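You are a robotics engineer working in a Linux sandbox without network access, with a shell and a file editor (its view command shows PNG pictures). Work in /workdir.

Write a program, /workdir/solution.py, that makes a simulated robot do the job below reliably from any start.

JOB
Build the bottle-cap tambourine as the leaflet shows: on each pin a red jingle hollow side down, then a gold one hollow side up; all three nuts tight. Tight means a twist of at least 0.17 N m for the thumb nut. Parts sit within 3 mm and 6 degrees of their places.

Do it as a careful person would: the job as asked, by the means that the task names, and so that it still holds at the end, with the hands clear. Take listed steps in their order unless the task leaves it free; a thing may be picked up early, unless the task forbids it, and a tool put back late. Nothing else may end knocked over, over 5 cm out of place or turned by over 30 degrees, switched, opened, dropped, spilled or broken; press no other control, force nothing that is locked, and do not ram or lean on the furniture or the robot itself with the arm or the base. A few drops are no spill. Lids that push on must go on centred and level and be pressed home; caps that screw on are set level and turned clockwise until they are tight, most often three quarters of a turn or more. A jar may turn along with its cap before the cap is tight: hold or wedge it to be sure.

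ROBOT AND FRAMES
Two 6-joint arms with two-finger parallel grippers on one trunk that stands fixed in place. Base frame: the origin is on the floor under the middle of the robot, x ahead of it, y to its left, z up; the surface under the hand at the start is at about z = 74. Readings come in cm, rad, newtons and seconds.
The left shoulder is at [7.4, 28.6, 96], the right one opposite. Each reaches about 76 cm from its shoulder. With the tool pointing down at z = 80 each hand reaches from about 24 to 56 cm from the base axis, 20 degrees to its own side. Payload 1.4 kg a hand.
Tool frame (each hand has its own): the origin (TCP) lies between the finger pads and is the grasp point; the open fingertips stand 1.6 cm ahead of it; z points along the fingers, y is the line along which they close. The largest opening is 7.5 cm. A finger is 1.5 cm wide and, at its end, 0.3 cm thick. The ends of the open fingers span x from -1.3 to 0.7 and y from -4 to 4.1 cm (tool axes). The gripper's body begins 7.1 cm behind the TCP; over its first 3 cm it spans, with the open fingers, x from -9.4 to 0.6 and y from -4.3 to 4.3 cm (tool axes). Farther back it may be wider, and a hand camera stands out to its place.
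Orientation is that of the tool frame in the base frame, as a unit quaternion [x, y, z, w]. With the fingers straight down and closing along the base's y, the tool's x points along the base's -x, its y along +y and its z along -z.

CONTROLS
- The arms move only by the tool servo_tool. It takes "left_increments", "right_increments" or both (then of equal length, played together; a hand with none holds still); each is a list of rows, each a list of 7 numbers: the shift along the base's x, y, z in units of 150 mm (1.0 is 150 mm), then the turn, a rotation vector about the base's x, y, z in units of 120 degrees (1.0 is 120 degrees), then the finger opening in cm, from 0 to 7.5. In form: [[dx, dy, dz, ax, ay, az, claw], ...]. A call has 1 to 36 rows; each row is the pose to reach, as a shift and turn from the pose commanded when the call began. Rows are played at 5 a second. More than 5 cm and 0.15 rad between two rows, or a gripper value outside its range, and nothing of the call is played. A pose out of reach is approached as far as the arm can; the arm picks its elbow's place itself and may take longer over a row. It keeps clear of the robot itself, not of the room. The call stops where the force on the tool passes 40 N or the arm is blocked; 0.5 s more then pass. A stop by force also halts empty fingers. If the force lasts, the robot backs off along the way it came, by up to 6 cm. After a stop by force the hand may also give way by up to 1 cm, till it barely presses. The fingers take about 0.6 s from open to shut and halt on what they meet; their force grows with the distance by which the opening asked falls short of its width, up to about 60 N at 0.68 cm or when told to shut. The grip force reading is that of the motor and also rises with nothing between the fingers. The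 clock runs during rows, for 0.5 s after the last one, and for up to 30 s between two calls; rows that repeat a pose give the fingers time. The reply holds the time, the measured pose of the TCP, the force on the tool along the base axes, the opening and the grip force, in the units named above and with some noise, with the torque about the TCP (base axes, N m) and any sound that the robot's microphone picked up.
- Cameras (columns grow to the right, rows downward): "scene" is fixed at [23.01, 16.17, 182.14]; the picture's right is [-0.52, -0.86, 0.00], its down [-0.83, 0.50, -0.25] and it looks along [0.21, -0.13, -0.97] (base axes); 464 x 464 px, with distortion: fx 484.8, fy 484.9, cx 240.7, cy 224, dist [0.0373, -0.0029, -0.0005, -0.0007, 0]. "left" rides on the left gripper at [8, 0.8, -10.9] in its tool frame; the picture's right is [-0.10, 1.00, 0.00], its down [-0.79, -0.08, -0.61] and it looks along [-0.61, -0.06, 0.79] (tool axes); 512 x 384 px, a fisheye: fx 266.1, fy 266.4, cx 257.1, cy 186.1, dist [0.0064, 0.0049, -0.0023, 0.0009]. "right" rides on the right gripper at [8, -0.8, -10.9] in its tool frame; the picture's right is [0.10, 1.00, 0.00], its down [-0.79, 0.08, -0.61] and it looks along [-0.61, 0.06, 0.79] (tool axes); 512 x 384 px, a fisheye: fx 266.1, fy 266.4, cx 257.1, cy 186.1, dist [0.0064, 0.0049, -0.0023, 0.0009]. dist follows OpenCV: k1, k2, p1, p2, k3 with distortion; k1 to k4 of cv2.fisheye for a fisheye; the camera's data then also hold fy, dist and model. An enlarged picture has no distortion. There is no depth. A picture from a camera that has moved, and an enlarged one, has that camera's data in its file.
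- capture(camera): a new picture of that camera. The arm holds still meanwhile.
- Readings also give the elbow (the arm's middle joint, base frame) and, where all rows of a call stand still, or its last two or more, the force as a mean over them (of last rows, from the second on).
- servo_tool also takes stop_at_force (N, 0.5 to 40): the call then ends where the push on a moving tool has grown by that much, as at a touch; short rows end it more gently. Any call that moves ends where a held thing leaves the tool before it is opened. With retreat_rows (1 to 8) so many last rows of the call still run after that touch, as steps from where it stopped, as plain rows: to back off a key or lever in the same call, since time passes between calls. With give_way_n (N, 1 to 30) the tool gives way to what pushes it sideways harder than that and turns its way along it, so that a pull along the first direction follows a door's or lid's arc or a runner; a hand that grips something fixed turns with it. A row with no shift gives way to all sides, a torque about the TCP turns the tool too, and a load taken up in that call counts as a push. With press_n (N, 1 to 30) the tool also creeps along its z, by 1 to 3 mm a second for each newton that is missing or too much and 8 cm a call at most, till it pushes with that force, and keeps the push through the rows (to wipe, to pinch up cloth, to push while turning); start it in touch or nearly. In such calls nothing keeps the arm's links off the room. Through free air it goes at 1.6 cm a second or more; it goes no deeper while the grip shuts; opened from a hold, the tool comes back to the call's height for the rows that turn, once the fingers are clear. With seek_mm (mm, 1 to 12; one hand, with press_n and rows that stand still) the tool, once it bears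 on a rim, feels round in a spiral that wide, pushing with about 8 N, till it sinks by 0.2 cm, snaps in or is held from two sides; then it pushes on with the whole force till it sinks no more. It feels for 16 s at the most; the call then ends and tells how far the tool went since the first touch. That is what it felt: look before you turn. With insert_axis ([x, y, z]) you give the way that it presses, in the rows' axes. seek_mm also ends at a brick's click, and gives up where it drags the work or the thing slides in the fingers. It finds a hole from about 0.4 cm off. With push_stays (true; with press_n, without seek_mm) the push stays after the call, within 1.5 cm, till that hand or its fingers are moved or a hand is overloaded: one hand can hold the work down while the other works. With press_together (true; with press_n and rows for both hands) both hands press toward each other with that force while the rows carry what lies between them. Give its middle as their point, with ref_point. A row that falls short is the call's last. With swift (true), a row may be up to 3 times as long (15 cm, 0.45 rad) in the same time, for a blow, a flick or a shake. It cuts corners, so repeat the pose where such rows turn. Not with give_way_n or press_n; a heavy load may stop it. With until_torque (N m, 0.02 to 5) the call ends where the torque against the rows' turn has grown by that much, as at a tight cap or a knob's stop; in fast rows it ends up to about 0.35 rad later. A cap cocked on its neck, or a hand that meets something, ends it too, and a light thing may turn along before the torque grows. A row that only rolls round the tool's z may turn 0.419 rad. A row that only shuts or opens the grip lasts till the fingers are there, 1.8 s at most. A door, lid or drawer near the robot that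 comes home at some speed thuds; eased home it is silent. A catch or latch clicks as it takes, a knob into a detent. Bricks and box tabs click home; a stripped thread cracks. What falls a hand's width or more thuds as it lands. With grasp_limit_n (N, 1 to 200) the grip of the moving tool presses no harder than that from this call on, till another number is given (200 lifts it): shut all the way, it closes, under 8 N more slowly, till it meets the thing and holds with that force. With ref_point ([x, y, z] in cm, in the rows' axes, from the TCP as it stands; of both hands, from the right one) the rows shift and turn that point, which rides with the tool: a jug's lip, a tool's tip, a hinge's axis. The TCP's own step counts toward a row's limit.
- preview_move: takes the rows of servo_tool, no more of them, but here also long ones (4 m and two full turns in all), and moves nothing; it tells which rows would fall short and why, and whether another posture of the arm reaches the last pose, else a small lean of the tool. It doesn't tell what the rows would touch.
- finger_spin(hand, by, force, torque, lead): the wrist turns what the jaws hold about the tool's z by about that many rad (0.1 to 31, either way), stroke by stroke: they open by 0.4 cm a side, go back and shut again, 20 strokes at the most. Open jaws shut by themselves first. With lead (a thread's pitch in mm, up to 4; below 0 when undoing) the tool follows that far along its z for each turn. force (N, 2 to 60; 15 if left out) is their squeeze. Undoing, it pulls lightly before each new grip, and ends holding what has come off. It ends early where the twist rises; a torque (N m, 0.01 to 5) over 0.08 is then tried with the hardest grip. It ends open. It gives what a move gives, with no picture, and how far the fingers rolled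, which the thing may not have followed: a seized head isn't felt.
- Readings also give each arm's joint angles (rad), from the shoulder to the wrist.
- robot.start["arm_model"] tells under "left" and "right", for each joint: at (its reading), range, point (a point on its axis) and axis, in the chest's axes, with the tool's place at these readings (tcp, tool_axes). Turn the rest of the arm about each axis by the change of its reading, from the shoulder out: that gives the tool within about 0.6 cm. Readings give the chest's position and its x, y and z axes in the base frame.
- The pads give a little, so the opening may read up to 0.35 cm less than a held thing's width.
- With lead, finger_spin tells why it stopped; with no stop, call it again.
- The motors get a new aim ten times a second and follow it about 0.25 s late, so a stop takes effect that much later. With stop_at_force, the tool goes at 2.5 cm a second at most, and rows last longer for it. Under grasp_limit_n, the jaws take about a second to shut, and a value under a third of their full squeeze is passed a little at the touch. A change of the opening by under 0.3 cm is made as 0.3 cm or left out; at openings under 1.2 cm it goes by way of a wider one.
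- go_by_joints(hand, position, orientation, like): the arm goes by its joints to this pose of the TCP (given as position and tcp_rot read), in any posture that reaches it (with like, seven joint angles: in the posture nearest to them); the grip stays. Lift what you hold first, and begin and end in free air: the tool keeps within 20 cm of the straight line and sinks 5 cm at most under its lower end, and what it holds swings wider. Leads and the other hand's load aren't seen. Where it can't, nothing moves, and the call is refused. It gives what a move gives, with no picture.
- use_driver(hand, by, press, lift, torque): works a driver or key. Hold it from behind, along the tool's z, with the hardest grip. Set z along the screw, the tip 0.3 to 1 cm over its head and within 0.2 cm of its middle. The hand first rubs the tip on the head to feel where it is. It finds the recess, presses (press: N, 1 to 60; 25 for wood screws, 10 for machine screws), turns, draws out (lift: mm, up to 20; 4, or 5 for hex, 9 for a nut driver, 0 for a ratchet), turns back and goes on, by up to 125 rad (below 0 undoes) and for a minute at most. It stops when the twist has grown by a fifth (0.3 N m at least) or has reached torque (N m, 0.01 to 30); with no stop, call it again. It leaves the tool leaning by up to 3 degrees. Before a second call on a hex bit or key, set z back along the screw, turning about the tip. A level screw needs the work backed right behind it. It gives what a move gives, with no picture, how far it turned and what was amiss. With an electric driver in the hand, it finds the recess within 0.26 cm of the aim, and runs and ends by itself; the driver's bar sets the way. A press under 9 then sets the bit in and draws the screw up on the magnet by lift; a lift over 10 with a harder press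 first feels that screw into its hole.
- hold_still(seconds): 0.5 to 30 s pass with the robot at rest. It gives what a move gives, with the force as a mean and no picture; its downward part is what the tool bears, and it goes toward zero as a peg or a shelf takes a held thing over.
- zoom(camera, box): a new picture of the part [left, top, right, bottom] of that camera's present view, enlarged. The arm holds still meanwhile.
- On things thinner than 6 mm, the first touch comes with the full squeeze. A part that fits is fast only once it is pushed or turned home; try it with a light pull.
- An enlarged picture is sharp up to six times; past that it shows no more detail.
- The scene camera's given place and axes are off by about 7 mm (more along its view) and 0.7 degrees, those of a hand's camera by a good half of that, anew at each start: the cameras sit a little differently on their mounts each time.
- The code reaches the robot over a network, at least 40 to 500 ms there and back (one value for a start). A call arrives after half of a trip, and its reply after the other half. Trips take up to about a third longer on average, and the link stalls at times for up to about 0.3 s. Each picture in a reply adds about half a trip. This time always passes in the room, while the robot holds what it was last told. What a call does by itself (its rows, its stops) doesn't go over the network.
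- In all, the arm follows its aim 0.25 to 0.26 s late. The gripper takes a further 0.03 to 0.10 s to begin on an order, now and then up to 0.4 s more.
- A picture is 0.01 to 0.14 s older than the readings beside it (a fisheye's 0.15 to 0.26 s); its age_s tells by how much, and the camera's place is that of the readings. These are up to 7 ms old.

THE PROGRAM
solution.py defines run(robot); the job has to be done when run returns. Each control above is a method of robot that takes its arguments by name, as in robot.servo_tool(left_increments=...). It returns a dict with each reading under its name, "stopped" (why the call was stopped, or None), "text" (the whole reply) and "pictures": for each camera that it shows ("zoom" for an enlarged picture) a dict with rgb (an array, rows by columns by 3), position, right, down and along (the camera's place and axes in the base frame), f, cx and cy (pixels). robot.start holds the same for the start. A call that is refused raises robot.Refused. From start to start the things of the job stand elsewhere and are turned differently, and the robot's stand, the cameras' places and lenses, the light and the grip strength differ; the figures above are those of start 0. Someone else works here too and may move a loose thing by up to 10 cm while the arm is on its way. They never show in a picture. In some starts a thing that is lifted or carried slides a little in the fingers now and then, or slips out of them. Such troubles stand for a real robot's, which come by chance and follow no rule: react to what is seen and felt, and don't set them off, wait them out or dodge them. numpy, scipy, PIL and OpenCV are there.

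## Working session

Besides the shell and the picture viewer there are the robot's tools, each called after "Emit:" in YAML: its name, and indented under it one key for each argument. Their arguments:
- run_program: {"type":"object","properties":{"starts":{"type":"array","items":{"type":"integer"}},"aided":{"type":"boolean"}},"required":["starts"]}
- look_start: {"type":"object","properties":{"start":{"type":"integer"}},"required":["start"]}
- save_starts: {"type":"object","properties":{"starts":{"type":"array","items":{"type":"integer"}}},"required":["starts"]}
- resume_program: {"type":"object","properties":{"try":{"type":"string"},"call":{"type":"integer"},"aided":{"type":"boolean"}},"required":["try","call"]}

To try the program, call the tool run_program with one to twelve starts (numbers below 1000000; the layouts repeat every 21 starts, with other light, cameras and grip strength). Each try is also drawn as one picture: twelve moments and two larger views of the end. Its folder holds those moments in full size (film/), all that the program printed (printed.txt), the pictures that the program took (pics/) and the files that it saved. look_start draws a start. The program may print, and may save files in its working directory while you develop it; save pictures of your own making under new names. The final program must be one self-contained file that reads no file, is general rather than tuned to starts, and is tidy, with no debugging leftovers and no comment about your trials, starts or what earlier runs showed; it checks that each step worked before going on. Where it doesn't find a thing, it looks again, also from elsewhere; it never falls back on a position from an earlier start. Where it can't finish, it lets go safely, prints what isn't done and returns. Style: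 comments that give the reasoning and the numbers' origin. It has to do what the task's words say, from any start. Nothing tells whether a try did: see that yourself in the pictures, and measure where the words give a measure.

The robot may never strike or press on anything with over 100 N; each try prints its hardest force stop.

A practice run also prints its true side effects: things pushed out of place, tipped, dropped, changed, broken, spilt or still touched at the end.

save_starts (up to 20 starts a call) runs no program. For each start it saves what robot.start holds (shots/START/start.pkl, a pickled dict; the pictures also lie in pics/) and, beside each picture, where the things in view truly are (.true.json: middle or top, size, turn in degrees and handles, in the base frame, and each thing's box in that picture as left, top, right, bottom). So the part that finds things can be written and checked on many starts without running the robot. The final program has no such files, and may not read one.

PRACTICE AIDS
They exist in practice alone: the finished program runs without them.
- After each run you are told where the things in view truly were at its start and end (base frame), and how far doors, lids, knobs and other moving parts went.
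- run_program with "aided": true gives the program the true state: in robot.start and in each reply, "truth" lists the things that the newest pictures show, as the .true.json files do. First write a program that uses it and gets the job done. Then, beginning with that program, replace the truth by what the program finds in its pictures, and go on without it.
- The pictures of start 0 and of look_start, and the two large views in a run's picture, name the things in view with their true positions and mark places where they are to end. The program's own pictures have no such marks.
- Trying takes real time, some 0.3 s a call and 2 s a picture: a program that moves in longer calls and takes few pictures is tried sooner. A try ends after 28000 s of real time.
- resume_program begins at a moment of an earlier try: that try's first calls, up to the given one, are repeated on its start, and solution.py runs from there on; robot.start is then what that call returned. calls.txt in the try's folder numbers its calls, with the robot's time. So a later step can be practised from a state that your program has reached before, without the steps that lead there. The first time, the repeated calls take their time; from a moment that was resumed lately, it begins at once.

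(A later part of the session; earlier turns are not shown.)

```bash
cd /workdir; cat src/40_bench.py
```

```text
# ---------------------------------------------------------------- what lies where

TEAL_TOP = STAND_TOP + HOOP_THICK
PEG_RADIUS, PEG_TOP = 0.75, 77.0     # the jingles wait on pegs on the tray
CAP = BEAD.high + HOOP_THICK        # the fitted teal hoop's top over the pinned hoop's
SEAT = {RED: 0.0, GOLD: RED.high, BEAD: 0.0, NUT: CAP}      # where a fitted part's underside is, over the hoop
POSTS = {RED: PINS, GOLD: PINS, BEAD: BOLTS, NUT: BOLTS}
# Radius (cm), turn toward the middle and lean of the hand for pictures that show all within reach at least twice.
OUTLOOKS = ((25, -0.3, -0.2), (29, -0.3, 0.15), (38, -0.2, 0.42), (38, 0.25, 0.42), (27, 0.6, 0.0), (25, 0.2, -0.25))


def merged(sightings, least=0):
    """One place for each thing among sightings (place, weight) that weigh enough together, the weightiest first."""
    groups = []
    for place, weight in sightings:
        near = [g for g in groups if g[0][2] == place[2] and apart(np.mean(g, axis=0), place) < 2.5]
        near[0].append([*place, weight]) if near else groups.append([[*place, weight]])
    groups.sort(key=lambda g: -np.sum(g, axis=0)[3])
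    return [np.median(g, axis=0)[:3] for g in groups if np.sum(g, axis=0)[3] > least]


def cells_near(places, radius):
    return np.any([np.hypot(GRID_X - p[0], GRID_Y - p[1]) < radius for p in places] or [GRID_X < 0], axis=0)


class Bench:
    """What is known of the things on the table, and the looking that keeps it true."""

    def __init__(self, robot):
        self.arms = self.left, self.right = Arm(robot, "left"), Arm(robot, "right")
        self.left.other, self.right.other = self.right, self.left
        self.hoop = self.teal = None        # poses of the two hoops' tops
        self.capped = False                 # whether the teal hoop is on
        self.loose = {kind: [] for kind in POSTS}       # where the parts that still wait stand
        self.fitted = {kind: [] for kind in POSTS}      # the posts that have theirs
        self.pending = None                 # (kind, post) of a part that may or may not be on
        self.ruled_out = []                 # (kind, place) where no such part could be found or taken
        self.pegs, self.stand = [], None
        self.searches, self.stocked = 0, False

    # -- the whole table

    def outlook(self, arm, radius, inward, lean):
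        bearing = -arm.side * inward
        return pose(hand_axes(bearing, lean), np.r_[(arm.base + radius * heading(bearing))[:2], 95])

    def park(self, arm):
        """Out of the other arm's way and view."""
        T = self.outlook(arm, 27, -0.3, 0.15)
        if np.abs(gap(T, arm.pose)).max() > 1.5:
            arm.move(*arm.way_to(T, 86), pace=4.5)

    def sweep(self, arm):
        """Wide pictures of the arm's half of the table."""
        self.park(arm.other)
        views, arm.opening = [], 7.5
        aside = 0.1 * (self.searches % 3)     # each new search looks from elsewhere
        for radius, inward, lean in OUTLOOKS:
            # Leaning back takes the wrist close to its limit, and the calibration may put it beyond.
            T = next(filter(arm.bend, (self.outlook(arm, radius, inward + aside, lean + more) for more in (0, 0.1, 0.2))))
            arm.arrive(*([T] if views else arm.way_to(T, 86)), pace=4.5)
            views.append(arm.capture())
        return views

    def circle_round(self, arm, place, half=130, suits=lambda T: True):
        """Zooms of a place from above, from both sides and from low down; by default they take in a whole hoop."""
        views, arm.opening = [], 7.5
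        sides = [(roll, lean, 28) for roll in (0.9, 0.7, 0.5, 0.3, 1.3) for lean in (0.35, 0.5, 0.62)]
        for choices in ([(0, lean, 31) for lean in (0.05, 0.15, 0.25, 0.35, 0.45, 0.55, -0.15, -0.3)], sides,
                        [(0, 0.65, 27), (0, 0.7, 34)], [(-roll, *rest) for roll, *rest in sides]):
            for roll, lean, distance in choices:
                R = hand_axes(arm.bearing(place) - arm.side * roll, lean)
                sight = R @ [-np.sin(0.33), 0, np.cos(0.33)]      # the middle of what the fingers leave in view
                T = pose(R, place - distance * sight - R @ arm.mount[:3, 3])
                if arm.bend(T) > 0.65 and suits(T):
                    arm.arrive(*([T] if views else arm.way_to(T, 86)), pace=4.5)
                    views.append(arm.zoom([256, 100], half))
                    break
        return views

    def sight_rings(self, views, colour, z):
        """Fits of a hoop of this colour, in those pictures that show one."""
        spots = [(view, *spot_ring(view, colour, z)) for view in views]
        fits = [fit_at(view, lambda eye: ring_edges(eye, colour), flat_pose(place), [3, 3, 2, 0.08, 0.08, 1e-3], 1.5)
                for view, place, match in spots if match > 0.35]
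        return [fit for fit in fits if fit.share > 0.55]

    def survey(self):
        """Find everything, and calibrate the arms on the two hoops."""
        views, rings = [], {HOOP_TOP: [], TEAL_TOP: []}
        for arm in self.arms:
            wide = self.sweep(arm)
            arm.grey = table_grey(wide)
            rings[HOOP_TOP] += self.sight_rings(wide, "wood", HOOP_TOP)
            rings[TEAL_TOP] += self.sight_rings(wide, "teal", TEAL_TOP)
            if not rings[HOOP_TOP]:
                raise Trouble("the pinned hoop is not in sight")
            zooms = self.circle_round(arm, max(rings[HOOP_TOP], key=lambda fit: fit.share).pose[:3, 3])
            arm.fingertips = find_fingertips(zooms)
            rings[HOOP_TOP] += self.sight_rings(zooms, "wood", HOOP_TOP)
            views += wide
        misfits = calibrate(self.arms, rings)
        log("misfits", misfits.round(1))
        if np.median(misfits) > 6:      # with six unknowns a sighting, about 2.4 is to be expected
            raise Trouble("the pictures of the hoops do not agree")
        self.place_hoop([fit for fit in rings[HOOP_TOP] if fit.view.fisheye is None])
        self.take_stock(views)

    def place_hoop(self, fits):
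        if not fits:
            raise Trouble("the pinned hoop is not in sight")
        self.hoop = flat_pose([*np.median([fit.pose[:2, 3] for fit in fits], axis=0), HOOP_TOP], spot_yaw(fits, self.capped))
        log("hoop", self.hoop[:3, 3], "%.0f" % np.degrees(wrapped(yaw_of(self.hoop) + np.pi / 4)))

    def look_around(self):
        """Find everything anew, after something was not where or as it should be."""
        self.searches += 1
        if self.hoop is None:
            return self.survey()
        views = [view for arm in self.arms for view in self.sweep(arm)]
        colour, z = ("teal", HOOP_TOP + CAP) if self.capped else ("wood", HOOP_TOP)
        places = [fit.pose[:3, 3] for fit in self.sight_rings(views, colour, z)] or [self.hoop[:3, 3]]
        zooms = self.circle_round(self.right, np.median(places, axis=0))
        self.place_hoop(self.sight_rings(zooms, colour, z))
        if self.pending:
            kind, k = self.pending
            seat = self.seat(kind, k)
            if sum(apart(p, seat) < 1 for view in zooms for p, _ in spot_parts(view, kind, seat[2])) >= 2:
                self.fitted[kind].append(k)
                log("   is on after all", kind.name, k)
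            self.pending = None
        self.take_stock(views)

    def take_stock(self, views):
        """The loose parts, the teal hoop and the bare table, from wide pictures."""
        for kind in POSTS:
            needed = len(POSTS[kind]) - len(self.fitted[kind])
            if kind.jingle:
                places = merged(seen for view in views for seen in self.seen_on_pegs(view, kind))
            else:       # when a part may have been dropped, a new place needs two good sightings
                places = merged((seen for view in views for seen in self.seen_on_table(view, kind)), 1.5 * self.stocked)
            if kind.jingle and self.stocked:        # only one that was never lifted is sure to sit level
                places = [p for p in places if self.listed(kind, p)]
            # One that did not seem to stand there, and still shows, has probably fallen over: it is listed as astray.
            self.loose[kind] = [p + 0.1 * self.doubts(kind, p) * UP for p in places if self.doubts(kind, p) < 2][:needed]
            if kind.jingle and not self.stocked:
                self.pegs = self.pegs + self.loose[kind]
            if self.stocked:
                self.list_strays(views, kind, needed)
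            log("   ", kind.name, np.round(self.loose[kind], 1).reshape(-1, 3).tolist())
        self.stocked = True
        if not self.capped:
            fits = self.sight_rings(views, "teal", TEAL_TOP)
            if not fits:
                raise Trouble("the teal hoop is not in sight")
            x, y, z = np.median([fit.pose[:3, 3] for fit in fits], axis=0)
            self.teal = flat_pose([x, y, TEAL_TOP if self.stand is None or z > HOOP_TOP + 0.75 else HOOP_TOP])
            self.stand = self.teal[:3, 3] if self.teal[2, 3] > HOOP_TOP else self.stand
            log("teal", self.teal[:3, 3], z)
        self.map_table(views)

    def listed(self, kind, place):
        """Whether a part of this kind was left standing there."""
        return any(p[2] == place[2] and apart(p, place) < 1.2 for p in self.loose[kind])

    def doubts(self, kind, place):
        return sum(other is kind and apart(p, place) < 1.5 for other, p in self.ruled_out)

    def known_things(self, colour, but=None):
        """All of this colour whose place is known, as (foot, radius, height)."""
        things = [(p, kind.radius, kind.high) for kind in POSTS if kind.colour == colour
                  for p in self.loose[kind] + [self.seat(kind, k) for k in self.fitted[kind]] if p is not but]
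        if colour == "gold":
            things += [(apply(self.hoop, post_at(k)), PIN_RADIUS, PIN_HIGH) for k in PINS]
        if colour == "brown":
            things += [(np.r_[p[:2], TRAY_TOP], PEG_RADIUS, PEG_TOP - TRAY_TOP) for p in self.pegs]
        return things

    def seat(self, kind, k):
        return apply(self.hoop, post_at(k) + SEAT[kind] * UP)

    def list_strays(self, views, kind, needed):
        """A part that is not accounted for may lie anyhow and on anything, but neither in the air nor in the wood.

        Print and shadows mostly get up to two votes. A faint one waits till the others, which may hide it, are used up.
        """
        least = 2.2 if self.loose[kind] else 0.5
        for _ in range(needed - len(self.loose[kind])):
            heights, votes = stray_votes(views, kind, self.known_things(kind.colour))
            votes *= self.in_range([GRID_X, GRID_Y])
            for other, p in self.ruled_out:
                votes[:, cells_near([p], 2.5)] *= 0.7 if other is kind else 1
            level, i, j = np.unravel_index(np.argsort(-votes, axis=None)[:3000], votes.shape)
            middles = np.c_[GRID_X[i, j], GRID_Y[i, j], heights[level]]
            air = np.minimum(heights[level] - TABLE, clearance(middles, self.obstacles(), axis=1))
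            scores = votes[level, i, j] * (min(kind.radius, kind.high / 2) - 0.35 < air) * (air < kind.radius + 0.5)
            log("    stray", kind.name, middles[scores.argmax()], "votes %.1f" % scores.max(), "unchecked", middles[0], "%.1f" % votes.max())
            if scores.max() > least:
                self.loose[kind].append(middles[scores.argmax()] - kind.middle)

    def in_range(self, place):
        return np.minimum(*(apart(place, arm.base) for arm in self.arms)) < 80

    def seen_on_pegs(self, view, kind):
        """Jingles that wait on the tray have wood around them."""
        return [(place, 1) for place, plain in spot_parts(view, kind, kind.rest)
                if plain < 0.75 and self.in_range(place) and apart(place, self.hoop[:3, 3]) > HOOP_OUTER + 1.5]

    def seen_on_table(self, view, kind):
        """Parts on the table, weighted by how much bare table is around them. What is on a peg or post isn't one."""
        alike = (GOLD, NUT) if kind is NUT else (kind,)
        taken = [self.seat(other, k) for other in alike for k in self.fitted[other]] + self.loose[GOLD] * (kind is NUT)
        taken += [peg - 0.7 * (kind is BEAD) * UP for peg in self.pegs]      # the pegs' feet look like beads
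        for place, plain in spot_parts(view, kind, TABLE):
            uv = view.project(place + kind.middle)
            if self.in_range(place) and all(apart(view.on_level(uv, other[2] + 0.3), other) > 2.2 for other in taken):
                yield place, np.interp(plain, [0.5, 0.75], [0.05, 1]) + 2 * self.listed(kind, place)

    def on_table(self):
        return [(kind, p) for kind in POSTS for p in self.loose[kind] if p[2] < TABLE + 0.5]

    def map_table(self, views):
        """How far each spot is from anything that stays (edge, tray, stand, leaflet), and those things as discs."""
        bare = sum(from_above(view, view.layer("table"), TABLE) > 0.5 for view in views) >= 2
        top = ndimage.binary_fill_holes(bare)
        movable = cells_near([self.hoop[:3, 3]], HOOP_OUTER + 1.2 + 2 * self.capped)
        movable |= cells_near([p for _, p in self.on_table()], 2.8)
        bare |= movable & ndimage.binary_closing(top, iterations=5)
        taken = ndimage.binary_opening(~bare, np.ones((3, 3)))      # specks under 1.5 cm are dirt or grain
        self.room = ndimage.distance_transform_edt(np.pad(~taken, 1))[1:-1, 1:-1] * GRID
        # The fingertips may brush the stand and the tray.
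        known = np.where(cells_near([self.stand], 15), STAND_TOP - 0.2, (TRAY_TOP - 0.3) * cells_near(self.pegs, 7))
        cells = np.stack([GRID_X, GRID_Y, known], -1)[::3, ::3][(taken & (top | (known > 0)))[::3, ::3]]
        self.low_things = [[x, y, 0.9, z] for x, y, z in cells if z]
        self.tall_things = [[x, y, 2.0, TABLE + 30] for x, y, z in cells if not z]
        rows = top[(GRID_X[:, 0] > 40) & (GRID_X[:, 0] < 70)]
        self.ends = np.median([GRID_Y[0, row][[0, -1]] for row in rows if row.any()], axis=0)

    def cramped(self, hand, *poses):
        """Whether hand or wrist would be over something that may be tall, or past the table's end, where a wall may be."""
        points = np.vstack([apply(T, np.vstack([hand, WRIST])) for T in poses])
        over_table = self.ends[0] < points[:, 1].min() < points[:, 1].max() < self.ends[1]
        return clearance(points, self.tall_things) < 0 or not over_table

    def room_at(self, places):
        cells = (np.asarray(places)[..., :2] - [GRID_X[0, 0], GRID_Y[0, 0]]) / GRID
        return ndimage.map_coordinates(self.room, np.moveaxis(np.atleast_2d(cells), -1, 0), order=1)

    def post_discs(self, hoop):
        discs = []
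        for k in range(8):
            x, y, _ = apply(hoop, post_at(k))
            discs += [[x, y, 0.3, HOOP_TOP + post_high(k)]]
            discs += [[x, y, kind.radius, HOOP_TOP + SEAT[kind] + kind.high] for kind in POSTS if k in self.fitted[kind]]
        return discs

    def obstacles(self, but=None, hoop=True):
        """All that a hand has to keep clear of, except the part at the place but."""
        discs = self.low_things + [[*p[:2], kind.radius, p[2] + kind.high]
                                   for kind in POSTS for p in self.loose[kind] if p is not but]
        discs += [[*p[:2], PEG_RADIUS, PEG_TOP] for p in self.pegs]
        if not self.capped and but is not self.teal:
            discs += ring_discs(self.teal[:3, 3], self.teal[2, 3])
        if hoop:
            discs += ring_discs(self.hoop[:3, 3], HOOP_TOP + CAP * self.capped) + self.post_discs(self.hoop)
        return discs

    # -- from close by

    def rods(self):
        """The stretches of the posts that still show: (post, radius, from, to), heights over the hoop."""
        if self.capped:
            return [(k, BOLT_RADIUS, CAP + 0.1, BOLT_HIGH - 0.15) for k in BOLTS if k not in self.fitted[NUT]]
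        return ([(k, BOLT_RADIUS, 2.4 if k in self.fitted[BEAD] else 0.2, BOLT_HIGH - 0.15) for k in BOLTS] +
                [(k, PIN_RADIUS, 0.2 + 0.65 * sum(k in self.fitted[j] for j in (RED, GOLD)), PIN_HIGH - 0.15) for k in PINS])

    def body_edges(self, eye):
        if self.capped:
            return [(points + CAP * UP, *rest) for points, *rest in teal_edges(eye - CAP * UP, holes=False)]
        return ring_edges(eye, "wood")

    def hoop_edges(self, eye):
        flanks = [flank for k, *rod in self.rods() for flank in rod_edges(eye, [post_at(k)], *rod, "any")]
        return self.body_edges(eye) + flanks

    def refit_hoop(self, view, reach=0.7, span=0.12, least=0.3):
        """The hoop's pose as this picture shows it, free of the arm's errors."""
        ring = fit_at(view, self.body_edges, self.hoop, [1, 1, 0.3, 0.005, 0.005, 1e-3], reach)
        if ring.share < least:
            raise Trouble("the hoop is not where it was")
        if self.capped:     # only a wide picture shows enough of the holes
            angle, margin = wrapped(spot_holes(view, ring.local @ flat_pose(CAP * UP)), np.pi / 4), view.fisheye is not None
        else:
            angle, margin = scan_turn(view, ring.local, self.rods(), span)
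        guess = ring.local @ flat_pose([0, 0, 0], angle * (margin > 0.5))
        fit = Fit(view, self.hoop_edges, guess, [0.1, 0.1, 0.1, 0.002, 0.002, 0.005], 0.1)
        log("   hoop", gap(fit.pose, self.hoop)[:3], np.degrees(gap(fit.pose, self.hoop)[3:]), "share %.2f margin %.1f" % (ring.share, margin))
        self.hoop = flat_pose([*fit.pose[:2, 3], HOOP_TOP], yaw_of(fit.pose))
        return fit.pose

    def turn_to_match(self, k, place):
        """Correct the hoop's turn by where its post k was seen."""
        x, y, _ = place - self.hoop[:3, 3]
        self.hoop = flat_pose(self.hoop[:3, 3], np.arctan2(y, x) - k * np.pi / 4)

    def tip_of(self, arm, k):
        """The tip of post k as the arm's camera sees it now."""
        view = arm.zoom_on(apply(self.hoop, post_at(k) + 2 * UP), 125)
        tip = apply(self.refit_hoop(view), post_at(k) + UP * post_high(k))
        if self.capped:     # the teal hoop has play on the bolts
            fit = fit_at(view, bolt_end_edges, flat_pose(tip), [0.3, 0.3, 0.01, 1e-3, 1e-3, 1e-3], 0.4)
            log("   bolt", fit.pose[:3, 3] - tip, "share %.2f" % fit.share)
            if fit.share < 0.3:
                raise Trouble("the bolt's end is not in sight")
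            tip = fit.pose[:3, 3]
            self.turn_to_match(k, tip)
        return tip

    def find_part(self, arm, kind, place, within=2.6):
        """Where the part that was near place stands now. A thing of another size would seem too high or low."""
        view = arm.zoom_on(place + kind.high * UP, 70)
        places = [p for p, _ in spot_parts(view, kind, place[2]) if apart(p, place) < within]
        guess = min(places, key=lambda p: apart(p, place), default=place)
        fit = fit_at(view, kind.edges, flat_pose(guess), [1, 1, 0.15, 0.01, 0.01, 1e-3], 0.5, kind.rough)
        seen = fit.pose[:3, 3]
        log("   found", kind.name, int(guess is not place), seen - place, "share %.2f" % fit.share)
        if fit.share < 0.45 or apart(seen, place) > within + 0.5 or abs(seen[2] - place[2]) > 1.8:
            self.ruled_out.append((kind, place))
            raise Trouble("no %s stands at %s" % (kind.name, np.round(place[:2])))
        return seen

    def examine(self, kind, place):
        """The pose of a part near place that may lie any way up, from zooms from all sides."""
        arm = min(self.arms, key=lambda arm: apart(place, arm.base))
        self.park(arm.other)

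        def suits(T):       # from nearer than x = 14 the robot's stand is in the camera's way
            return ((T @ arm.mount)[0, 3] > 14 and not self.cramped(hand_points(7.5), T)
                    and (not near_trunk(T) or arm.has_room(T)))

        views = self.circle_round(arm, place + kind.middle, 60, suits)
        if len(views) < 2:
            raise Trouble("no hand can look at the %s at %s" % (kind.name, np.round(place[:2])))
        heights, votes = stray_votes(views, kind, self.known_things(kind.colour, place))
        level, *cell = np.unravel_index((votes * cells_near([place], 6)).argmax(), votes.shape)
        middle = np.array([GRID_X[tuple(cell)], GRID_Y[tuple(cell)], heights[level]])
        tilts = [np.zeros(3)] + [tilt * heading(k * np.pi / 3) for tilt, count in ((0.8, 6), (1.5, 3)) for k in range(count)]
        guesses = [turn(tilt) @ turn([flip, 0, 0]) for tilt in tilts for flip in (0, np.pi)[:1 + kind.jingle]]
        fit = max((fit_at(views[0], kind.tumbled_edges, pose(R, middle - R @ kind.middle), [1, 1, 1, 0.4, 0.4, 1e-3],
                          0.8, 0.1, views[1:]) for R in guesses), key=lambda fit: fit.match)
        log("   examined", kind.name, len(views), "voted", middle, "fit", apply(fit.pose, kind.middle), "axis", fit.pose[:3, 2], "share %.2f" % fit.share)
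        if fit.share < 0.3:
            raise Trouble("no %s lies at %s" % (kind.name, np.round(place[:2])))
        return fit.pose

    def held_part(self, arm, kind, guess):
        """The part's pose in the tool's frame. Its range follows from its size alone, so the guess gets a say in that."""
        view = arm.zoom_on(apply(arm.pose @ guess, kind.middle), 46)
        expected = inverse(arm.mount) @ guess
        fit = Fit(view, kind.pinched_edges, expected, [0.5, 0.5, 0.3, 0.03, 0.03, 1e-3], 0.5, kind.rough)
        sight = fit.local[:3, 3] / np.linalg.norm(fit.local[:3, 3])
        farther = np.clip(gap(expected, fit.local)[:3] @ sight / 2, -0.08, 0.08)
        log("   held", gap(arm.mount @ fit.local, guess)[:3], np.degrees(gap(arm.mount @ fit.local, guess)[3:]), "share %.2f" % fit.share)
        if fit.share < 0.45:
            raise Trouble("the %s is not in the fingers as it should be" % kind.name)
        return arm.mount @ shifted(fit.local, farther * sight)

    def find_teal(self, view, guess, reach):
        """The teal hoop's pose in the camera's frame, turned so that post 0 is one of its holes."""
        ring = Fit(view, lambda eye: teal_edges(eye, False), guess, [1, 1, 0.5, 0.03, 0.03, 1e-3], reach)
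        if ring.share < 0.35:
            raise Trouble("the teal hoop is not where it should be")
        angle = wrapped(spot_holes(view, ring.local), np.pi / 4)
        fit = Fit(view, teal_edges, ring.local @ flat_pose([0, 0, 0], angle), [0.1, 0.1, 0.1, 0.01, 0.01, 0.02], 0.15)
        log("   teal", gap(fit.local, guess)[:3], np.degrees(angle), "share %.2f %.2f" % (ring.share, fit.share))
        return fit.local
```

```bash
cd /workdir; cat src/10_base.py src/30_arm.py
```

```text
"""Builds the bottle-cap tambourine: five red and five gold jingles, three beads, the teal hoop, three nuts.

The holes leave about 1 mm of play, while the arms' readings are off by several. So the arms are first
calibrated on the two hoops, and each part is then aimed by one hand camera that sees both the part in
the fingers and its post. All places come from fitting the kit's shapes to the edges in the pictures.
Each step checks its result; after any trouble the hands are cleared and the table is searched anew.

Lengths are in cm and angles in rad; a pose is a 4 x 4 matrix, in the base frame unless said otherwise.
"""
from contextlib import suppress
from functools import cache, cached_property, partial
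from itertools import islice, product

import cv2
import numpy as np
from scipy import ndimage
from scipy.optimize import least_squares
from scipy.spatial.transform import Rotation

TABLE = 74.0
UP = np.array([0.0, 0.0, 1.0])

# The kit's measures (cm). Eight posts stand 45 degrees apart; counted from a bolt they are:
BOLTS, PINS = (0, 3, 6), (1, 2, 4, 5, 7)
HOOP_OUTER, HOOP_INNER, HOOP_THICK, POST_RING = 10.0, 6.6, 0.9, 8.3
BOLT_HIGH, BOLT_RADIUS, PIN_HIGH, PIN_RADIUS = 4.4, 0.28, 2.7, 0.17
HOOP_TOP, TRAY_TOP, STAND_TOP = TABLE + HOOP_THICK, TABLE + 1.2, TABLE + 1.5
FINGERTIP = 1.6         # from the TCP to the ends of the fingers


class Trouble(Exception):
    """A step that could not be done."""


class Stopped(Trouble):
    """A move that ended early."""


# ---------------------------------------------------------------- geometry

def turn(vector):
    return cv2.Rodrigues(np.asarray(vector, float))[0]


def turn_of(R):
    return Rotation.from_matrix(R).as_rotvec()


def pose(R, p):
    T = np.eye(4)
    T[:3, :3], T[:3, 3] = R, p
    return T


def flat_pose(p, yaw=0.0):
    return pose(turn([0, 0, yaw]), p)


def shifted(T, by):
    return pose(T[:3, :3], T[:3, 3] + by)


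def raised(T, by):
    return shifted(T, by * UP)


def at_height(T, z):
    return raised(T, z - T[2, 3])


def inverse(T):
    return pose(T[:3, :3].T, -T[:3, :3].T @ T[:3, 3])


def apply(T, points):
    return np.asarray(points, float) @ T[:3, :3].T + T[:3, 3]


def squared_up(R):
    u, _, vt = np.linalg.svd(R)
    return u @ vt


def gap(A, B):
    """Shift and turn that lead from pose B to pose A."""
    return np.r_[A[:3, 3] - B[:3, 3], turn_of(A[:3, :3] @ B[:3, :3].T)]


def between(A, B, share):
    d = gap(B, A) * share
    return pose(turn(d[3:]) @ A[:3, :3], A[:3, 3] + d[:3])


def yaw_of(T):
    return np.arctan2(T[1, 0], T[0, 0])


def heading(angle):
    return np.array([np.cos(angle), np.sin(angle), 0.0])


def wrapped(angle, period=2 * np.pi):
    return (angle + period / 2) % period - period / 2


def apart(a, b):
    """Distance on the table."""
    return np.hypot(a[0] - b[0], a[1] - b[1])


def hand_axes(yaw, lean=0.0):
    """Fingers down, closing level; the hand camera looks toward yaw and the fingertips lean that way."""
    return turn([0, 0, yaw]) @ turn([0, -lean, 0]) @ np.diag([-1.0, 1.0, -1.0])


def camera_pose(picture):
    axes = np.array([picture["right"], picture["down"], picture["along"]], float).T
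    return pose(squared_up(axes), picture["position"])


# ---------------------------------------------------------------- arms

JOINTS = [0, 1, 3, 4, 5, 6]     # the third entry of the readings is no joint
# Every exact move ends with the joints turning this way, so friction and backlash always sit on the
# same side. Joints 2 to 4 turn as they do when the hand sinks; 1 and 5 push the fingertips to
# opposite sides, as do 3 and 4, so a small correction in any direction needs no reversal.
FORWARD = np.array([1.0, 1.0, 1.0, -1.0, 1.0, 1.0])
RUN_UP = np.array([0.016, 0.022, 0.020, 0.016, 0.016, 0.016])   # rad; twice the backlash and more
FRICTION = np.array([0.007, 0.022, 0.013, 0.013, 0.012, 0.012])  # rad that a joint trails; refined on the way


class Arm:
    """One arm. All poses taken and given are true ones: the readings with the calibration applied."""

    def __init__(self, robot, name):
        start = robot.start
        model = start["arm_model"][name]
        chest = np.array(start["chest axes"]).T
        origin = np.array(start["chest position"])
        self.robot, self.name, self.other = robot, name, None
        self.side = 1 if name == "left" else -1
        self.q0 = np.array(model["at"])[JOINTS]
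        self.limits = np.array(model["range"])[JOINTS].T
        self.points = np.array(model["point"])[JOINTS] @ chest.T + origin
        self.axes = np.array(model["axis"])[JOINTS] @ chest.T
        self.axes /= np.linalg.norm(self.axes, axis=1)[:, None]
        self.tool0 = pose(squared_up(chest @ np.array(model["tool_axes"]).T), chest @ model["tcp"] + origin)
        self.base = self.points[0]
        self.roll_sense = np.sign(self.axes[5, 2])
        self.given_mount = inverse(self.tool0) @ camera_pose(start["pictures"][name])
        self.mount = self.given_mount.copy()
        self.errors = np.zeros(10)
        self.forward = FORWARD * [1, 1, 1, 1, -self.side, 1]
        self.trail = np.array([FRICTION, FRICTION])     # when turning down, when turning up
        self.sense = np.zeros(6)
        self.q = self.q0.copy()
        self.command = self.tool0.copy()
        self.lost = False
        self.opening = 7.5
        self.take(start)
        self.lens = View(self, start["pictures"][name])

    # -- kinematics

    def chain(self, q):
        """Tool pose and Jacobian at joint angles q."""
        R, p = np.eye(3), np.zeros(3)
        points, axes = np.zeros((6, 3)), np.zeros((6, 3))
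        for i in range(6):
            points[i], axes[i] = R @ self.points[i] + p, R @ self.axes[i]
            R = R @ turn(self.axes[i] * (q[i] - self.q0[i]))
            p = points[i] - R @ self.points[i]
        T = pose(R, p) @ self.tool0
        return T, np.vstack([np.cross(axes, T[:3, 3] - points).T, axes.T])

    def solve(self, T, q):
        """Joint angles for a tool pose, and by how much they miss it (cm; 1 rad counts as 20)."""
        weights = np.array([1, 1, 1, 20, 20, 20.0])
        for _ in range(50):
            at, J = self.chain(q)
            miss = gap(T, at) * weights
            if np.abs(miss).max() < 3e-4:
                break
            J = J * weights[:, None]
            step = np.linalg.solve(J.T @ J + 0.02 * np.eye(6), J.T @ miss)
            q = np.clip(q + step * min(1, 0.3 / np.abs(step).max()), *self.limits)
        return q, np.abs(miss).max()

    def misreading(self, q):
        """True minus read joint angles: an offset each, and sag in step with the weight's lever."""
        levers = [np.sin(q[1]), np.sin(q[1] + q[2]), np.sin(q[1] + q[2] + q[3]), np.cos(q[4])]
        return self.errors[:6] + np.r_[0, self.errors[6:] * levers, 0]

    def pose_at(self, q):
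        return self.chain(q + self.misreading(q))[0]

    def joints_for(self, T):
        """Read joint angles that put the tool truly at T; None where the arm has no room to work there."""
        bearing = self.bearing(T[:3, 3])
        roll = wrapped(np.arctan2(-T[0, 1], T[1, 1]) - bearing)
        true, miss = self.solve(T, np.array([-self.side * bearing, 0.6, 1.4, 1.0, 1.57, self.roll_sense * roll]))
        q = true - self.misreading(true - self.misreading(true))
        # The margins leave room for run-up and friction lead; the elbow must not lock straight.
        roomy = np.all(q > self.limits[0] + [0.05, 0.05, 0.25, 0.05, 0.05, 0.05]) and np.all(q < self.limits[1] - 0.05)
        return q if miss < 0.02 and roomy else None

    def bend(self, *poses):
        """The least bend of the elbow (rad) at these poses; 0 if the arm does not get to one of them."""
        least = np.pi
        for T in poses:
            q = self.joints_for(T)
            if q is None:
                return 0.0
            least = min(least, q[2])
        return least

    def bearing(self, point):
        return np.arctan2(point[1] - self.base[1], point[0] - self.base[0])

    @property
    def pose(self):
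        return self.pose_at(self.q)

    # -- motion

    def take(self, reply):
        """Keep the readings. Joints (0.1 degree steps) and pose (0.1 mm, 1 mrad) are merged by their precision."""
        self.reply = reply
        n = self.name
        self.width = reply[n + "_width"]
        self.read = pose(Rotation.from_quat(reply[n + "_tcp_rot"]).as_matrix(), reply[n + "_position"])
        q = np.radians(np.round(np.degrees(reply[n + "_joint angles"]), 1))[JOINTS]
        at, J = self.chain(q)
        weights = 1 / np.array([0.01, 0.01, 0.01, 0.001, 0.001, 0.001])
        J = J * weights[:, None]
        self.q = q + np.linalg.solve(J.T @ J + np.eye(6) / 0.0005 ** 2, J.T @ (gap(self.read, at) * weights))

    def rows(self, poses):
        scale = [15.0] * 3 + [np.radians(120)] * 3
        return {self.name + "_increments": [[*map(float, gap(T, self.command) / scale), float(self.opening)] for T in poses]}

    def send(self, aims, **options):
        """Play commanded poses, cut into rows and calls that servo_tool accepts. Any stop is trouble."""
        poses, last = [], self.command
        for T in aims:
            d = gap(T, last) / (3 if options.get("swift") else 1)
            parts = int(max(np.linalg.norm(d[:3]) / 4.8, np.linalg.norm(d[3:]) / 0.145)) + 1
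            poses += [between(last, T, (k + 1) / parts) for k in range(parts)]
            last = T
        for first in range(0, len(poses), 36):
            batch = poses[first:first + 36]
            reply = self.robot.servo_tool(**self.rows(batch), **options)
            self.take(reply)
            self.command = batch[-1]
            if reply["stopped"] or "out of reach" in reply["text"]:
                log("   ARM", reply["stopped"], [line for line in reply["text"].split("\n") if "out of reach" in line])
                for arm in (self, self.other) if reply["stopped"] else ():      # a stop sets the commands of both anew
                    arm.take(reply)
                    arm.command, arm.lost = arm.read, True
                self.lost = True
                raise Stopped(reply["stopped"] or "the %s arm fell short" % self.name)

    def regain_track(self):
        """After a stop the commanded pose is unknown. go_by_joints takes an absolute one; it needs free air."""
        if self.lost:
            T = self.read
            self.take(self.robot.go_by_joints(hand=self.name, position=T[:3, 3].tolist(),
                                              orientation=Rotation.from_matrix(T[:3, :3]).as_quat().tolist(),
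                                              like=list(self.reply[self.name + "_joint angles"])))
            self.command, self.sense, self.lost = T, np.zeros(6), False

    def rise(self, z, pace=2.0):
        """Straight up to height z at least; where the command is unknown, by steps from wherever it is."""
        if not self.lost and self.pose[2, 3] < z - 0.5:
            self.move(at_height(self.pose, z), pace=pace, free=False)
        for _ in range(3):
            if self.lost and self.pose[2, 3] < z - 1:
                with suppress(Stopped):
                    self.send([raised(self.command, z - self.pose[2, 3])])
        self.regain_track()

    def has_room(self, *poses):
        """Whether the robot would go through these poses without meeting itself."""
        joints = [self.joints_for(T) for T in poses]
        if any(q is None for q in joints):
            return False
        text = self.robot.preview_move(**self.rows([self.chain(q)[0] for q in joints]))["text"]
        return "short" not in text

    @staticmethod
    def load(q):
        """The shoulder's friction grows with the weight's lever."""
        return np.array([1, 0.6 + 0.6 * np.sin(q[1]), 1, 1, 1, 1])

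    def lead(self, q):
        """How far each command has to be ahead of its joint; a resting joint's lies midway, so it can't creep."""
        down, up = self.trail * self.load(q)
        return (up - down) / 2 + self.sense * (up + down) / 2

    def follow(self, path, rest=0, free=True, **options):
        """Run through joint angles, each joint's command leading by what its friction makes it trail.

        After rest rows the leads are taken back, so that nothing creeps on while a picture is taken.
        """
        aims, last, run, self.sense = [], self.q, np.zeros(6), np.zeros(6)
        for q in path:
            moving = np.abs(q - last) > 0.003
            sense = np.where(moving, np.sign(q - last), self.sense)
            run = np.where(sense == self.sense, run, 0) + np.abs(q - last) * moving
            self.sense, last = sense, np.where(moving, q, last)
            aims.append(self.chain(q + self.lead(q))[0])
        sense = self.sense
        if rest:
            self.sense = np.zeros(6)
            aims += aims[-1:] * rest + [self.chain(path[-1] + self.lead(path[-1]))[0]]
        self.send(aims, **options)
        if free and rest and not self.lost:
            short = np.clip((path[-1] - self.q) * sense, -0.012, 0.012) * (run > 0.012)
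            self.trail[(sense > 0).astype(int), range(6)] += 0.25 * short

    def relax(self):
        """Bring the command back to where the arm is, so that it doesn't spring when the fingers open."""
        self.follow([self.q], free=False)

    def path_through(self, poses, pace, q=None):
        """Joint angles along straight lines, at pace cm a row, eased at both ends."""
        q = self.q if q is None else q
        corners = [self.pose_at(q), *poses]
        lengths = [max(np.linalg.norm(d[:3]), 30 * np.linalg.norm(d[3:]), 1e-3)
                   for d in (gap(b, a) for a, b in zip(corners, corners[1:]))]
        marks = np.r_[0, np.cumsum(lengths)]
        rows = int(np.ceil(marks[-1] / pace * 1.2)) + 1
        s = np.arange(1, rows + 1) / rows
        path = []
        for at in marks[-1] * (0.4 * s + 0.6 * s * s * (3 - 2 * s)):
            leg = min(np.searchsorted(marks, at) - 1, len(lengths) - 1)
            T = between(corners[leg], corners[leg + 1], (at - marks[leg]) / lengths[leg])
            true = self.solve(T, q + self.misreading(q))[0]
            q = true - self.misreading(true - self.misreading(q))
            q = np.clip(q, self.limits[0] + [0.03, 0.03, 0.2, 0.03, 0.03, 0.03], self.limits[1] - 0.03)
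            path.append(q)
        return path

    def move(self, *poses, pace=3.5, rest=0, free=True):
        self.follow(self.path_through(poses, pace), rest, free)

    def run_in(self, goal, joints=1):
        """The end of an exact move: the chosen joints come to their goal turning forward."""
        return [goal - joints * self.forward * RUN_UP * (1 - share) for share in (0, 0, 0.35, 0.65, 0.85, 1)]

    def arrive(self, *poses, pace=3.5):
        """Move through poses and come to rest at the last one."""
        goal = self.joints_for(poses[-1])
        if goal is None:
            raise Trouble("the %s arm cannot reach %s" % (self.name, np.round(poses[-1][:3, 3], 1)))
        end = self.run_in(goal)
        self.follow(self.path_through([*poses[:-1], self.pose_at(end[0])], pace) + end[1:], rest=2)

    def come_down(self, T, height):
        """Stop that high over T and sink straight onto it; the slanting run-in of arrive would brush a part."""
        self.arrive(raised(T, height), pace=1.5)
        for _ in range(2):
            self.move(T, pace=0.6, rest=2, free=False)
            miss = gap(self.pose, T)[:3]
            log("   grip off", miss)
            if np.linalg.norm(miss) < 0.2:
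                break
        if np.linalg.norm(miss) > 0.8:
            raise Trouble("the %s fingers meet something on their way down" % self.name)

    def way_to(self, T, z):
        """Poses that lead to T over height z. The joints' halfway pose makes the wrist roll the way it can."""
        above = at_height(T, max(z, T[2, 3]))
        goal = self.joints_for(above)
        if goal is None:
            raise Trouble("the %s arm cannot reach %s" % (self.name, np.round(T[:3, 3], 1)))
        start, middle = self.pose, self.pose_at((self.q + goal) / 2)
        if apart(start[:3, 3], T[:3, 3]) < 3 and abs(self.q[5] - goal[5]) < 0.3:
            return [at_height(T, max(start[2, 3], T[2, 3])), T]
        return [at_height(P, max(z, P[2, 3])) for P in (start, middle)] + [above, T]

    # The last centimetre onto a post is made by the shoulder alone. With several joints turning, each
    # sticks and slips in its own time and the hand wobbles by 1 to 3 mm; one joint's arc is always the same.

    def sunk(self, q, point, z):
        """Joint angles after the shoulder has brought a point of the tool's frame to height z."""
        for _ in range(2):
            step = np.eye(6)[1] * 0.01
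            here, there = (apply(self.pose_at(a), point)[2] for a in (q, q + step))
            q = q + step * (z - here) / (there - here)
        return q

    def landing(self, q, points, targets):
        """By how much (level, cm) the shoulder's arc would bring each point beside its target."""
        return np.array([(apply(self.pose_at(self.sunk(q, p, t[2])), p) - t)[:2] for p, t in zip(points, targets)])

    def aim(self, points, targets, within):
        """Trim the wrist till the points would land on their targets; the finest joints that can do it are used.

        The wrist's pitch comes to rest about 0.7 mm off its goal, at random, so strokes are repeated till one hits.
        """
        def height():
            return (apply(self.pose, points) - targets)[:, 2].mean()

        floor = height() / 2
        for stroke in range(12):
            miss = self.landing(self.q, points, targets)
            if height() < floor:        # the other joints creep a little with each stroke
                return False
            if np.linalg.norm(miss, axis=1).max() < within * (1 + stroke / 12):
                return True
            effects = np.array([(self.landing(self.q + 0.01 * e, points, targets) - miss).ravel() * 100
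                                for e in np.eye(6)[3:]]).T
            for joints in ([2], [1], [0], [1, 2], [0, 2], [0, 1], [0, 1, 2]):
                step = np.zeros(3)
                step[joints] = np.linalg.lstsq(effects[:, joints], -miss.ravel(), rcond=None)[0]
                left = np.linalg.norm(miss + (effects @ step).reshape(-1, 2), axis=1).max()
                if left < 0.7 * within and np.abs(step).max() < 0.07:
                    break
            step = np.r_[0, 0, 0, step]
            if np.abs(step).max() > 0.07:
                return False
            self.follow(self.run_in(self.q + step, step != 0), rest=2)
        return False

    def sink(self, point, z, then):
        """The shoulder lowers a point to height z, and the whole arm goes on to the pose then."""
        low = self.sunk(self.q, point, z)
        arc = list(np.linspace(self.q, low, int(abs(low[1] - self.q[1]) / 0.008) + 3)[1:])
        self.follow(arc + [low] + self.path_through([then], 0.4, low), rest=1, free=False)

    def fingers(self, opening, **options):
        self.opening = opening
        self.send([self.command], **options)

    def grip(self, force, width):
        """Shut the fingers on a thing that wide; the pads give by up to 0.35 cm."""
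        self.fingers(0, grasp_limit_n=force)
        log("   width", self.width, self.reply[self.name + "_grip_force"])
        if not width - 0.45 < self.width < width + 0.12:
            raise Trouble("the %s fingers shut at %.1f cm instead of %.1f" % (self.name, self.width, width))

    # -- sight

    def capture(self):
        return View(self, self.robot.capture(camera=self.name)["pictures"][self.name])

    def zoom(self, middle, half):
        """Enlarge the square around a pixel, kept inside the picture."""
        u, v = np.clip(middle, half, np.array(self.lens.rgb.shape[1::-1]) - half)
        box = [int(round(x)) for x in (u - half, v - half, u + half, v + half)]
        return View(self, self.robot.zoom(camera=self.name, box=box)["pictures"]["zoom"])

    def zoom_on(self, point, half):
        return self.zoom(self.lens.pixels(apply(inverse(self.pose @ self.mount), point)), half)
```

View /workdir/runs/039_start158/film.png

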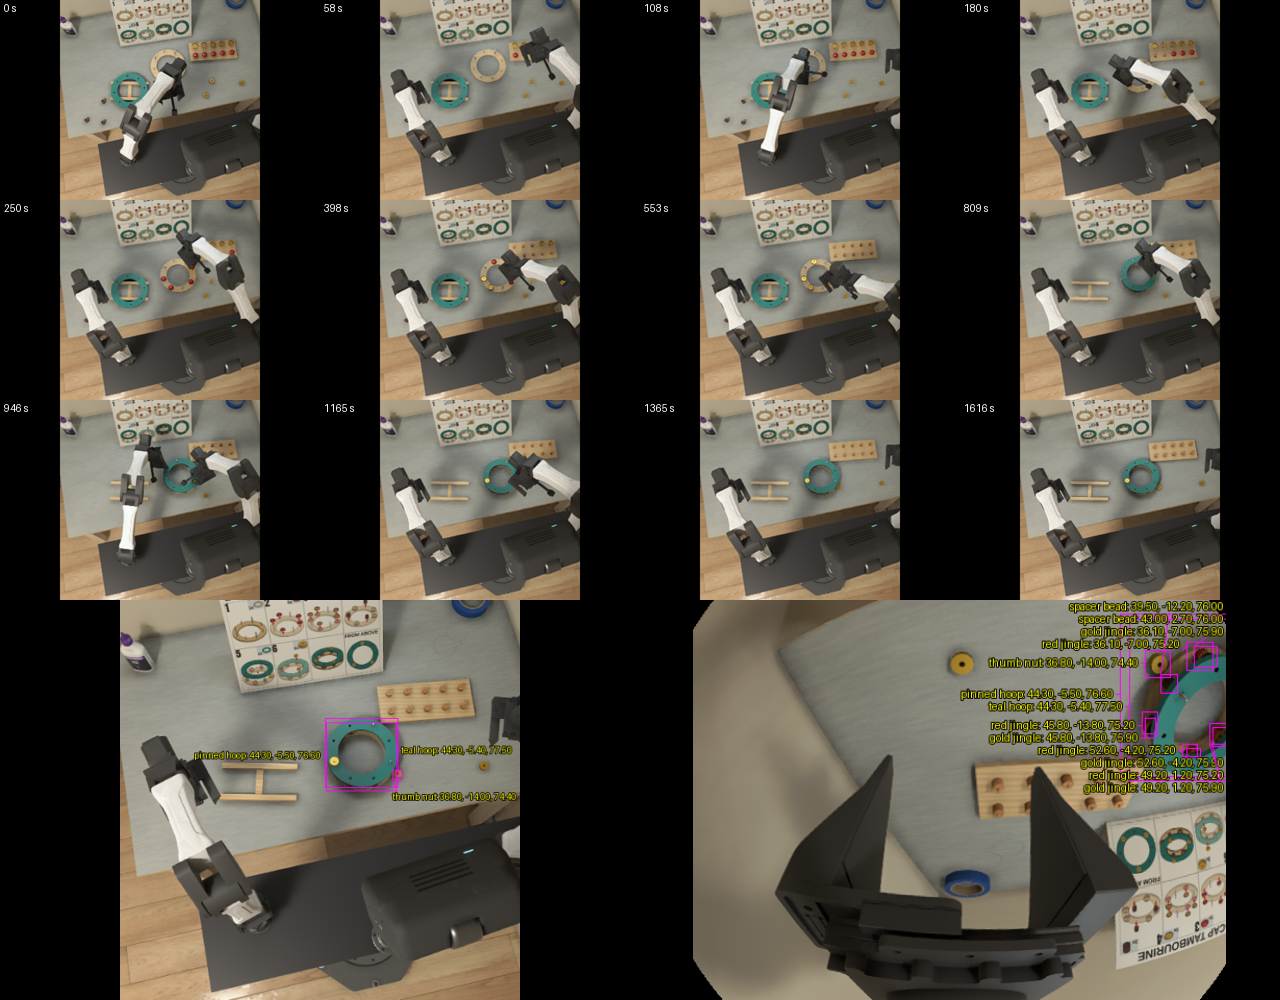

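```bash
cd /workdir; head -5 runs/039_start158/calls.txt | cut -c1-250; grep -n -i "stop\|go_by" runs/039_start158/calls.txt | cut -c1-220 | head -20; wc -l runs/039_start158/calls.txt; cat runs/039_start150/printed.txt; cat harness.py; cat drops.py; cat runs/038_start212/solution.py
```

```text
1 1.8 s servo_tool
2 6.2 s servo_tool
3 6.2 s capture
4 9.2 s servo_tool
5 9.3 s capture
246:246 495.9 s go_by_joints
247:247 496.7 s go_by_joints
531:531 1053.0 s go_by_joints
533:533 1054.6 s go_by_joints
806 runs/039_start158/calls.txt
Trouble: stopped in row 9 (left hand): the held thing left the tool; the commanded pose is now the measured one
Trouble: the teal hoop does not go over the bolts
Trouble: the teal hoop does not go over the bolts
Trouble: stopped in row 1 (left hand): the held thing left the tool; the commanded pose is now the measured one
Trouble: the teal hoop does not go over the bolts
Trouble: the teal hoop does not go over the bolts
Trouble: the bolt's end is not in sight
The tambourine is built, with all three nuts tight.
"""Development only: taping, checkpoints and resuming."""
import sys; sys.path.insert(0,'/workdir')
import pickle, io, traceback, numpy as np, core
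from tape import Tape, End
np.set_printoptions(precision=2,suppress=True,linewidth=200)
KINDS=lambda:{k.name:k for k in vars(core).values() if isinstance(k,core.Kind)}
class P(pickle.Pickler):
    def persistent_id(s,o):
        if isinstance(o,Tape): return 'robot'
        if isinstance(o,core.Kind): return o.name
class U(pickle.Unpickler):
    def persistent_load(s,i): return s.robot if i=='robot' else KINDS()[i]
def _getstate(v):
    d=dict(v.__dict__); d['layers']={}; return d
core.View.__getstate__=_getstate
def load(path,robot):
    u=U(open(path,'rb')); u.robot=robot; return u.load()
def go(robot,resume=None,body=None,quiet=True,cap=0):
    """resume: (run dir, call)."""
    tape=Tape(robot); tape.cap=cap; base=resume[1] if resume else 0
    lf=open('log.txt','w')
    def log(*w):
        print('[%d]'%(base+tape.i),*w,file=lf,flush=True)
        if not quiet: print(*w)
    def checkpoint(job):
        with open('ck_%d.pkl'%(base+tape.i),'wb') as f: P(f).dump(job)
        log('checkpoint')
    core.log=log; core.checkpoint=checkpoint
    job=load('/workdir/runs/%s/ck_%d.pkl'%resume,tape) if resume else core.Job(tape)
    with open('ck_start.pkl','wb') as f: P(f).dump(job)
    try: (body or core.Job.build)(job)
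    except End: log('CAP'); print('cap')
    except Exception:
        log(traceback.format_exc()); print(traceback.format_exc().strip().split('\n')[-1][:200])
    return job
def offline(d,body=None,upto=None,quiet=True,keep=lambda f:True):
    """Replay a run's tape through the present code; returns the job and all fits made."""
    tape=Tape(None,d+'/tape.pkl',upto or 0); fits=[]
    init=core.Fit.__init__
    def spy(s,view,shape,*a,**k):
        init(s,view,shape,*a,**k); s.shape=shape; s.call=tape.i; s.args=(a,k); s.model=[e for e in shape(core.inverse(s.local)[:3,3])]
        for o in fits[-3:]:
            if o.view is not view: o.view.layers={}
        if keep(s): fits.append(s)
    core.Fit.__init__=spy; core.log=(lambda *w:None) if quiet else (lambda *w:print('[%d]'%tape.i,*w))
    job=load(d+'/ck_start.pkl',tape)
    try: (body or core.Job.build)(job)
    except End: pass
    except Exception: traceback.print_exc()
    core.Fit.__init__=init
    return job,fits
"""Development only: let go of parts on purpose in mid-carry."""
import numpy as np, core
from core import *
def drop(job,kind,rng,k=None,share=None):
    k=rng.choice([k for k in POSTS[kind] if k not in job.fitted[kind]]) if k is None else k
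    lasts=[b for b in job.stances(kind,apply(job.hoop,post_at(k)+RELEASE[kind]*UP)) if b.lean<=0.5 and b.arm.bend(raised(b.pose,5))>0.62]
    cands=[p for p in job.loose[kind]]
    for i in rng.permutation(len(cands)):
        place=cands[i]; plan=job.pair_up(job.stances(kind,place),lasts)
        if plan: break
    else: return None
    arm=plan[0].arm
    job.pick(kind,plan[0])
    path=arm.path_through(arm.way_to(raised(plan[1].pose,4),CARRY),3.5)
    cut=int(len(path)*(rng.uniform(0.15,0.8) if share is None else share))
    rows=arm.rows
    def opened(poses):
        r=rows(poses)
        for i,row in enumerate(next(iter(r.values()))):
            if i>=cut: row[6]=4.2
        return r
    arm.rows=opened
    try: arm.follow(path[:cut+5])
    finally: del arm.rows
    arm.opening=4.2; job.carried=None
    core.log('DROPPED',kind.name,'row',cut,'of',len(path),arm.pose_at(path[cut])[:3,3])
    arm.rise(CARRY+2)
    return place
import sys; sys.path.insert(0,'/workdir')
import harness, core, drops, numpy as np, traceback
from core import *
def guarded(job,what,f):
    core.log('TEST',what)
    try: return f()
    except Trouble as t:
        core.log('TROUBLE',t); print('Trouble',what,str(t)[:70]); job.clear_hands(); job.look_around()
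def lay(job,kind):
    for p in sorted(job.loose[kind],key=lambda p:-min(apart(p,a.base) for a in job.arms)):
        firsts=job.stances(kind,p,list(product(job.arms,[0.9,0.7])))
        lasts=[b for s in job.free_spots(p)[:60:6] for b in job.stances(kind,s,list(product(job.arms,[-0.55]))) if b.easy]
        plan=job.pair_up(firsts,lasts,lambda a,b:-5*a.lean)
        if plan: break
    else: core.log('no plan'); return
    job.pick(kind,plan[0]); q=job.set_down(plan[1])
    core.log('LAID',kind.name,q)
def body(job):
    job.survey()
    def flip():
        p=min(job.loose[NUT],key=lambda p:apart(p,job.hoop[:3,3]))
        q=job.retrieve(NUT,p,-UP); core.log('FLIPPED at',q)
        for o in job.loose[NUT]:
            if o is not q: job.ruled_out.append((NUT,o))
    guarded(job,'nut flip',flip)
    guarded(job,'lay bead',lambda:lay(job,BEAD))
    job.tried=[]
    keep=[(k,p) for k,p in job.ruled_out if k is NUT and min(apart(p,o) for o in job.loose[NUT])<0.01]
    job.ruled_out=[]
    whole=Job.steps_left
    def steps(self):
        st=[x for x in whole(self) if 'jingle' not in x[0]]
        if st and st[0][0]=='a nut' and keep: self.ruled_out+=keep; keep.clear()
        return [] if st and st[0][0]=='tightening a nut' else st
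    Job.steps_left=steps
    job.build()
def run(robot):
    harness.go(robot,body=body,cap=36)
```

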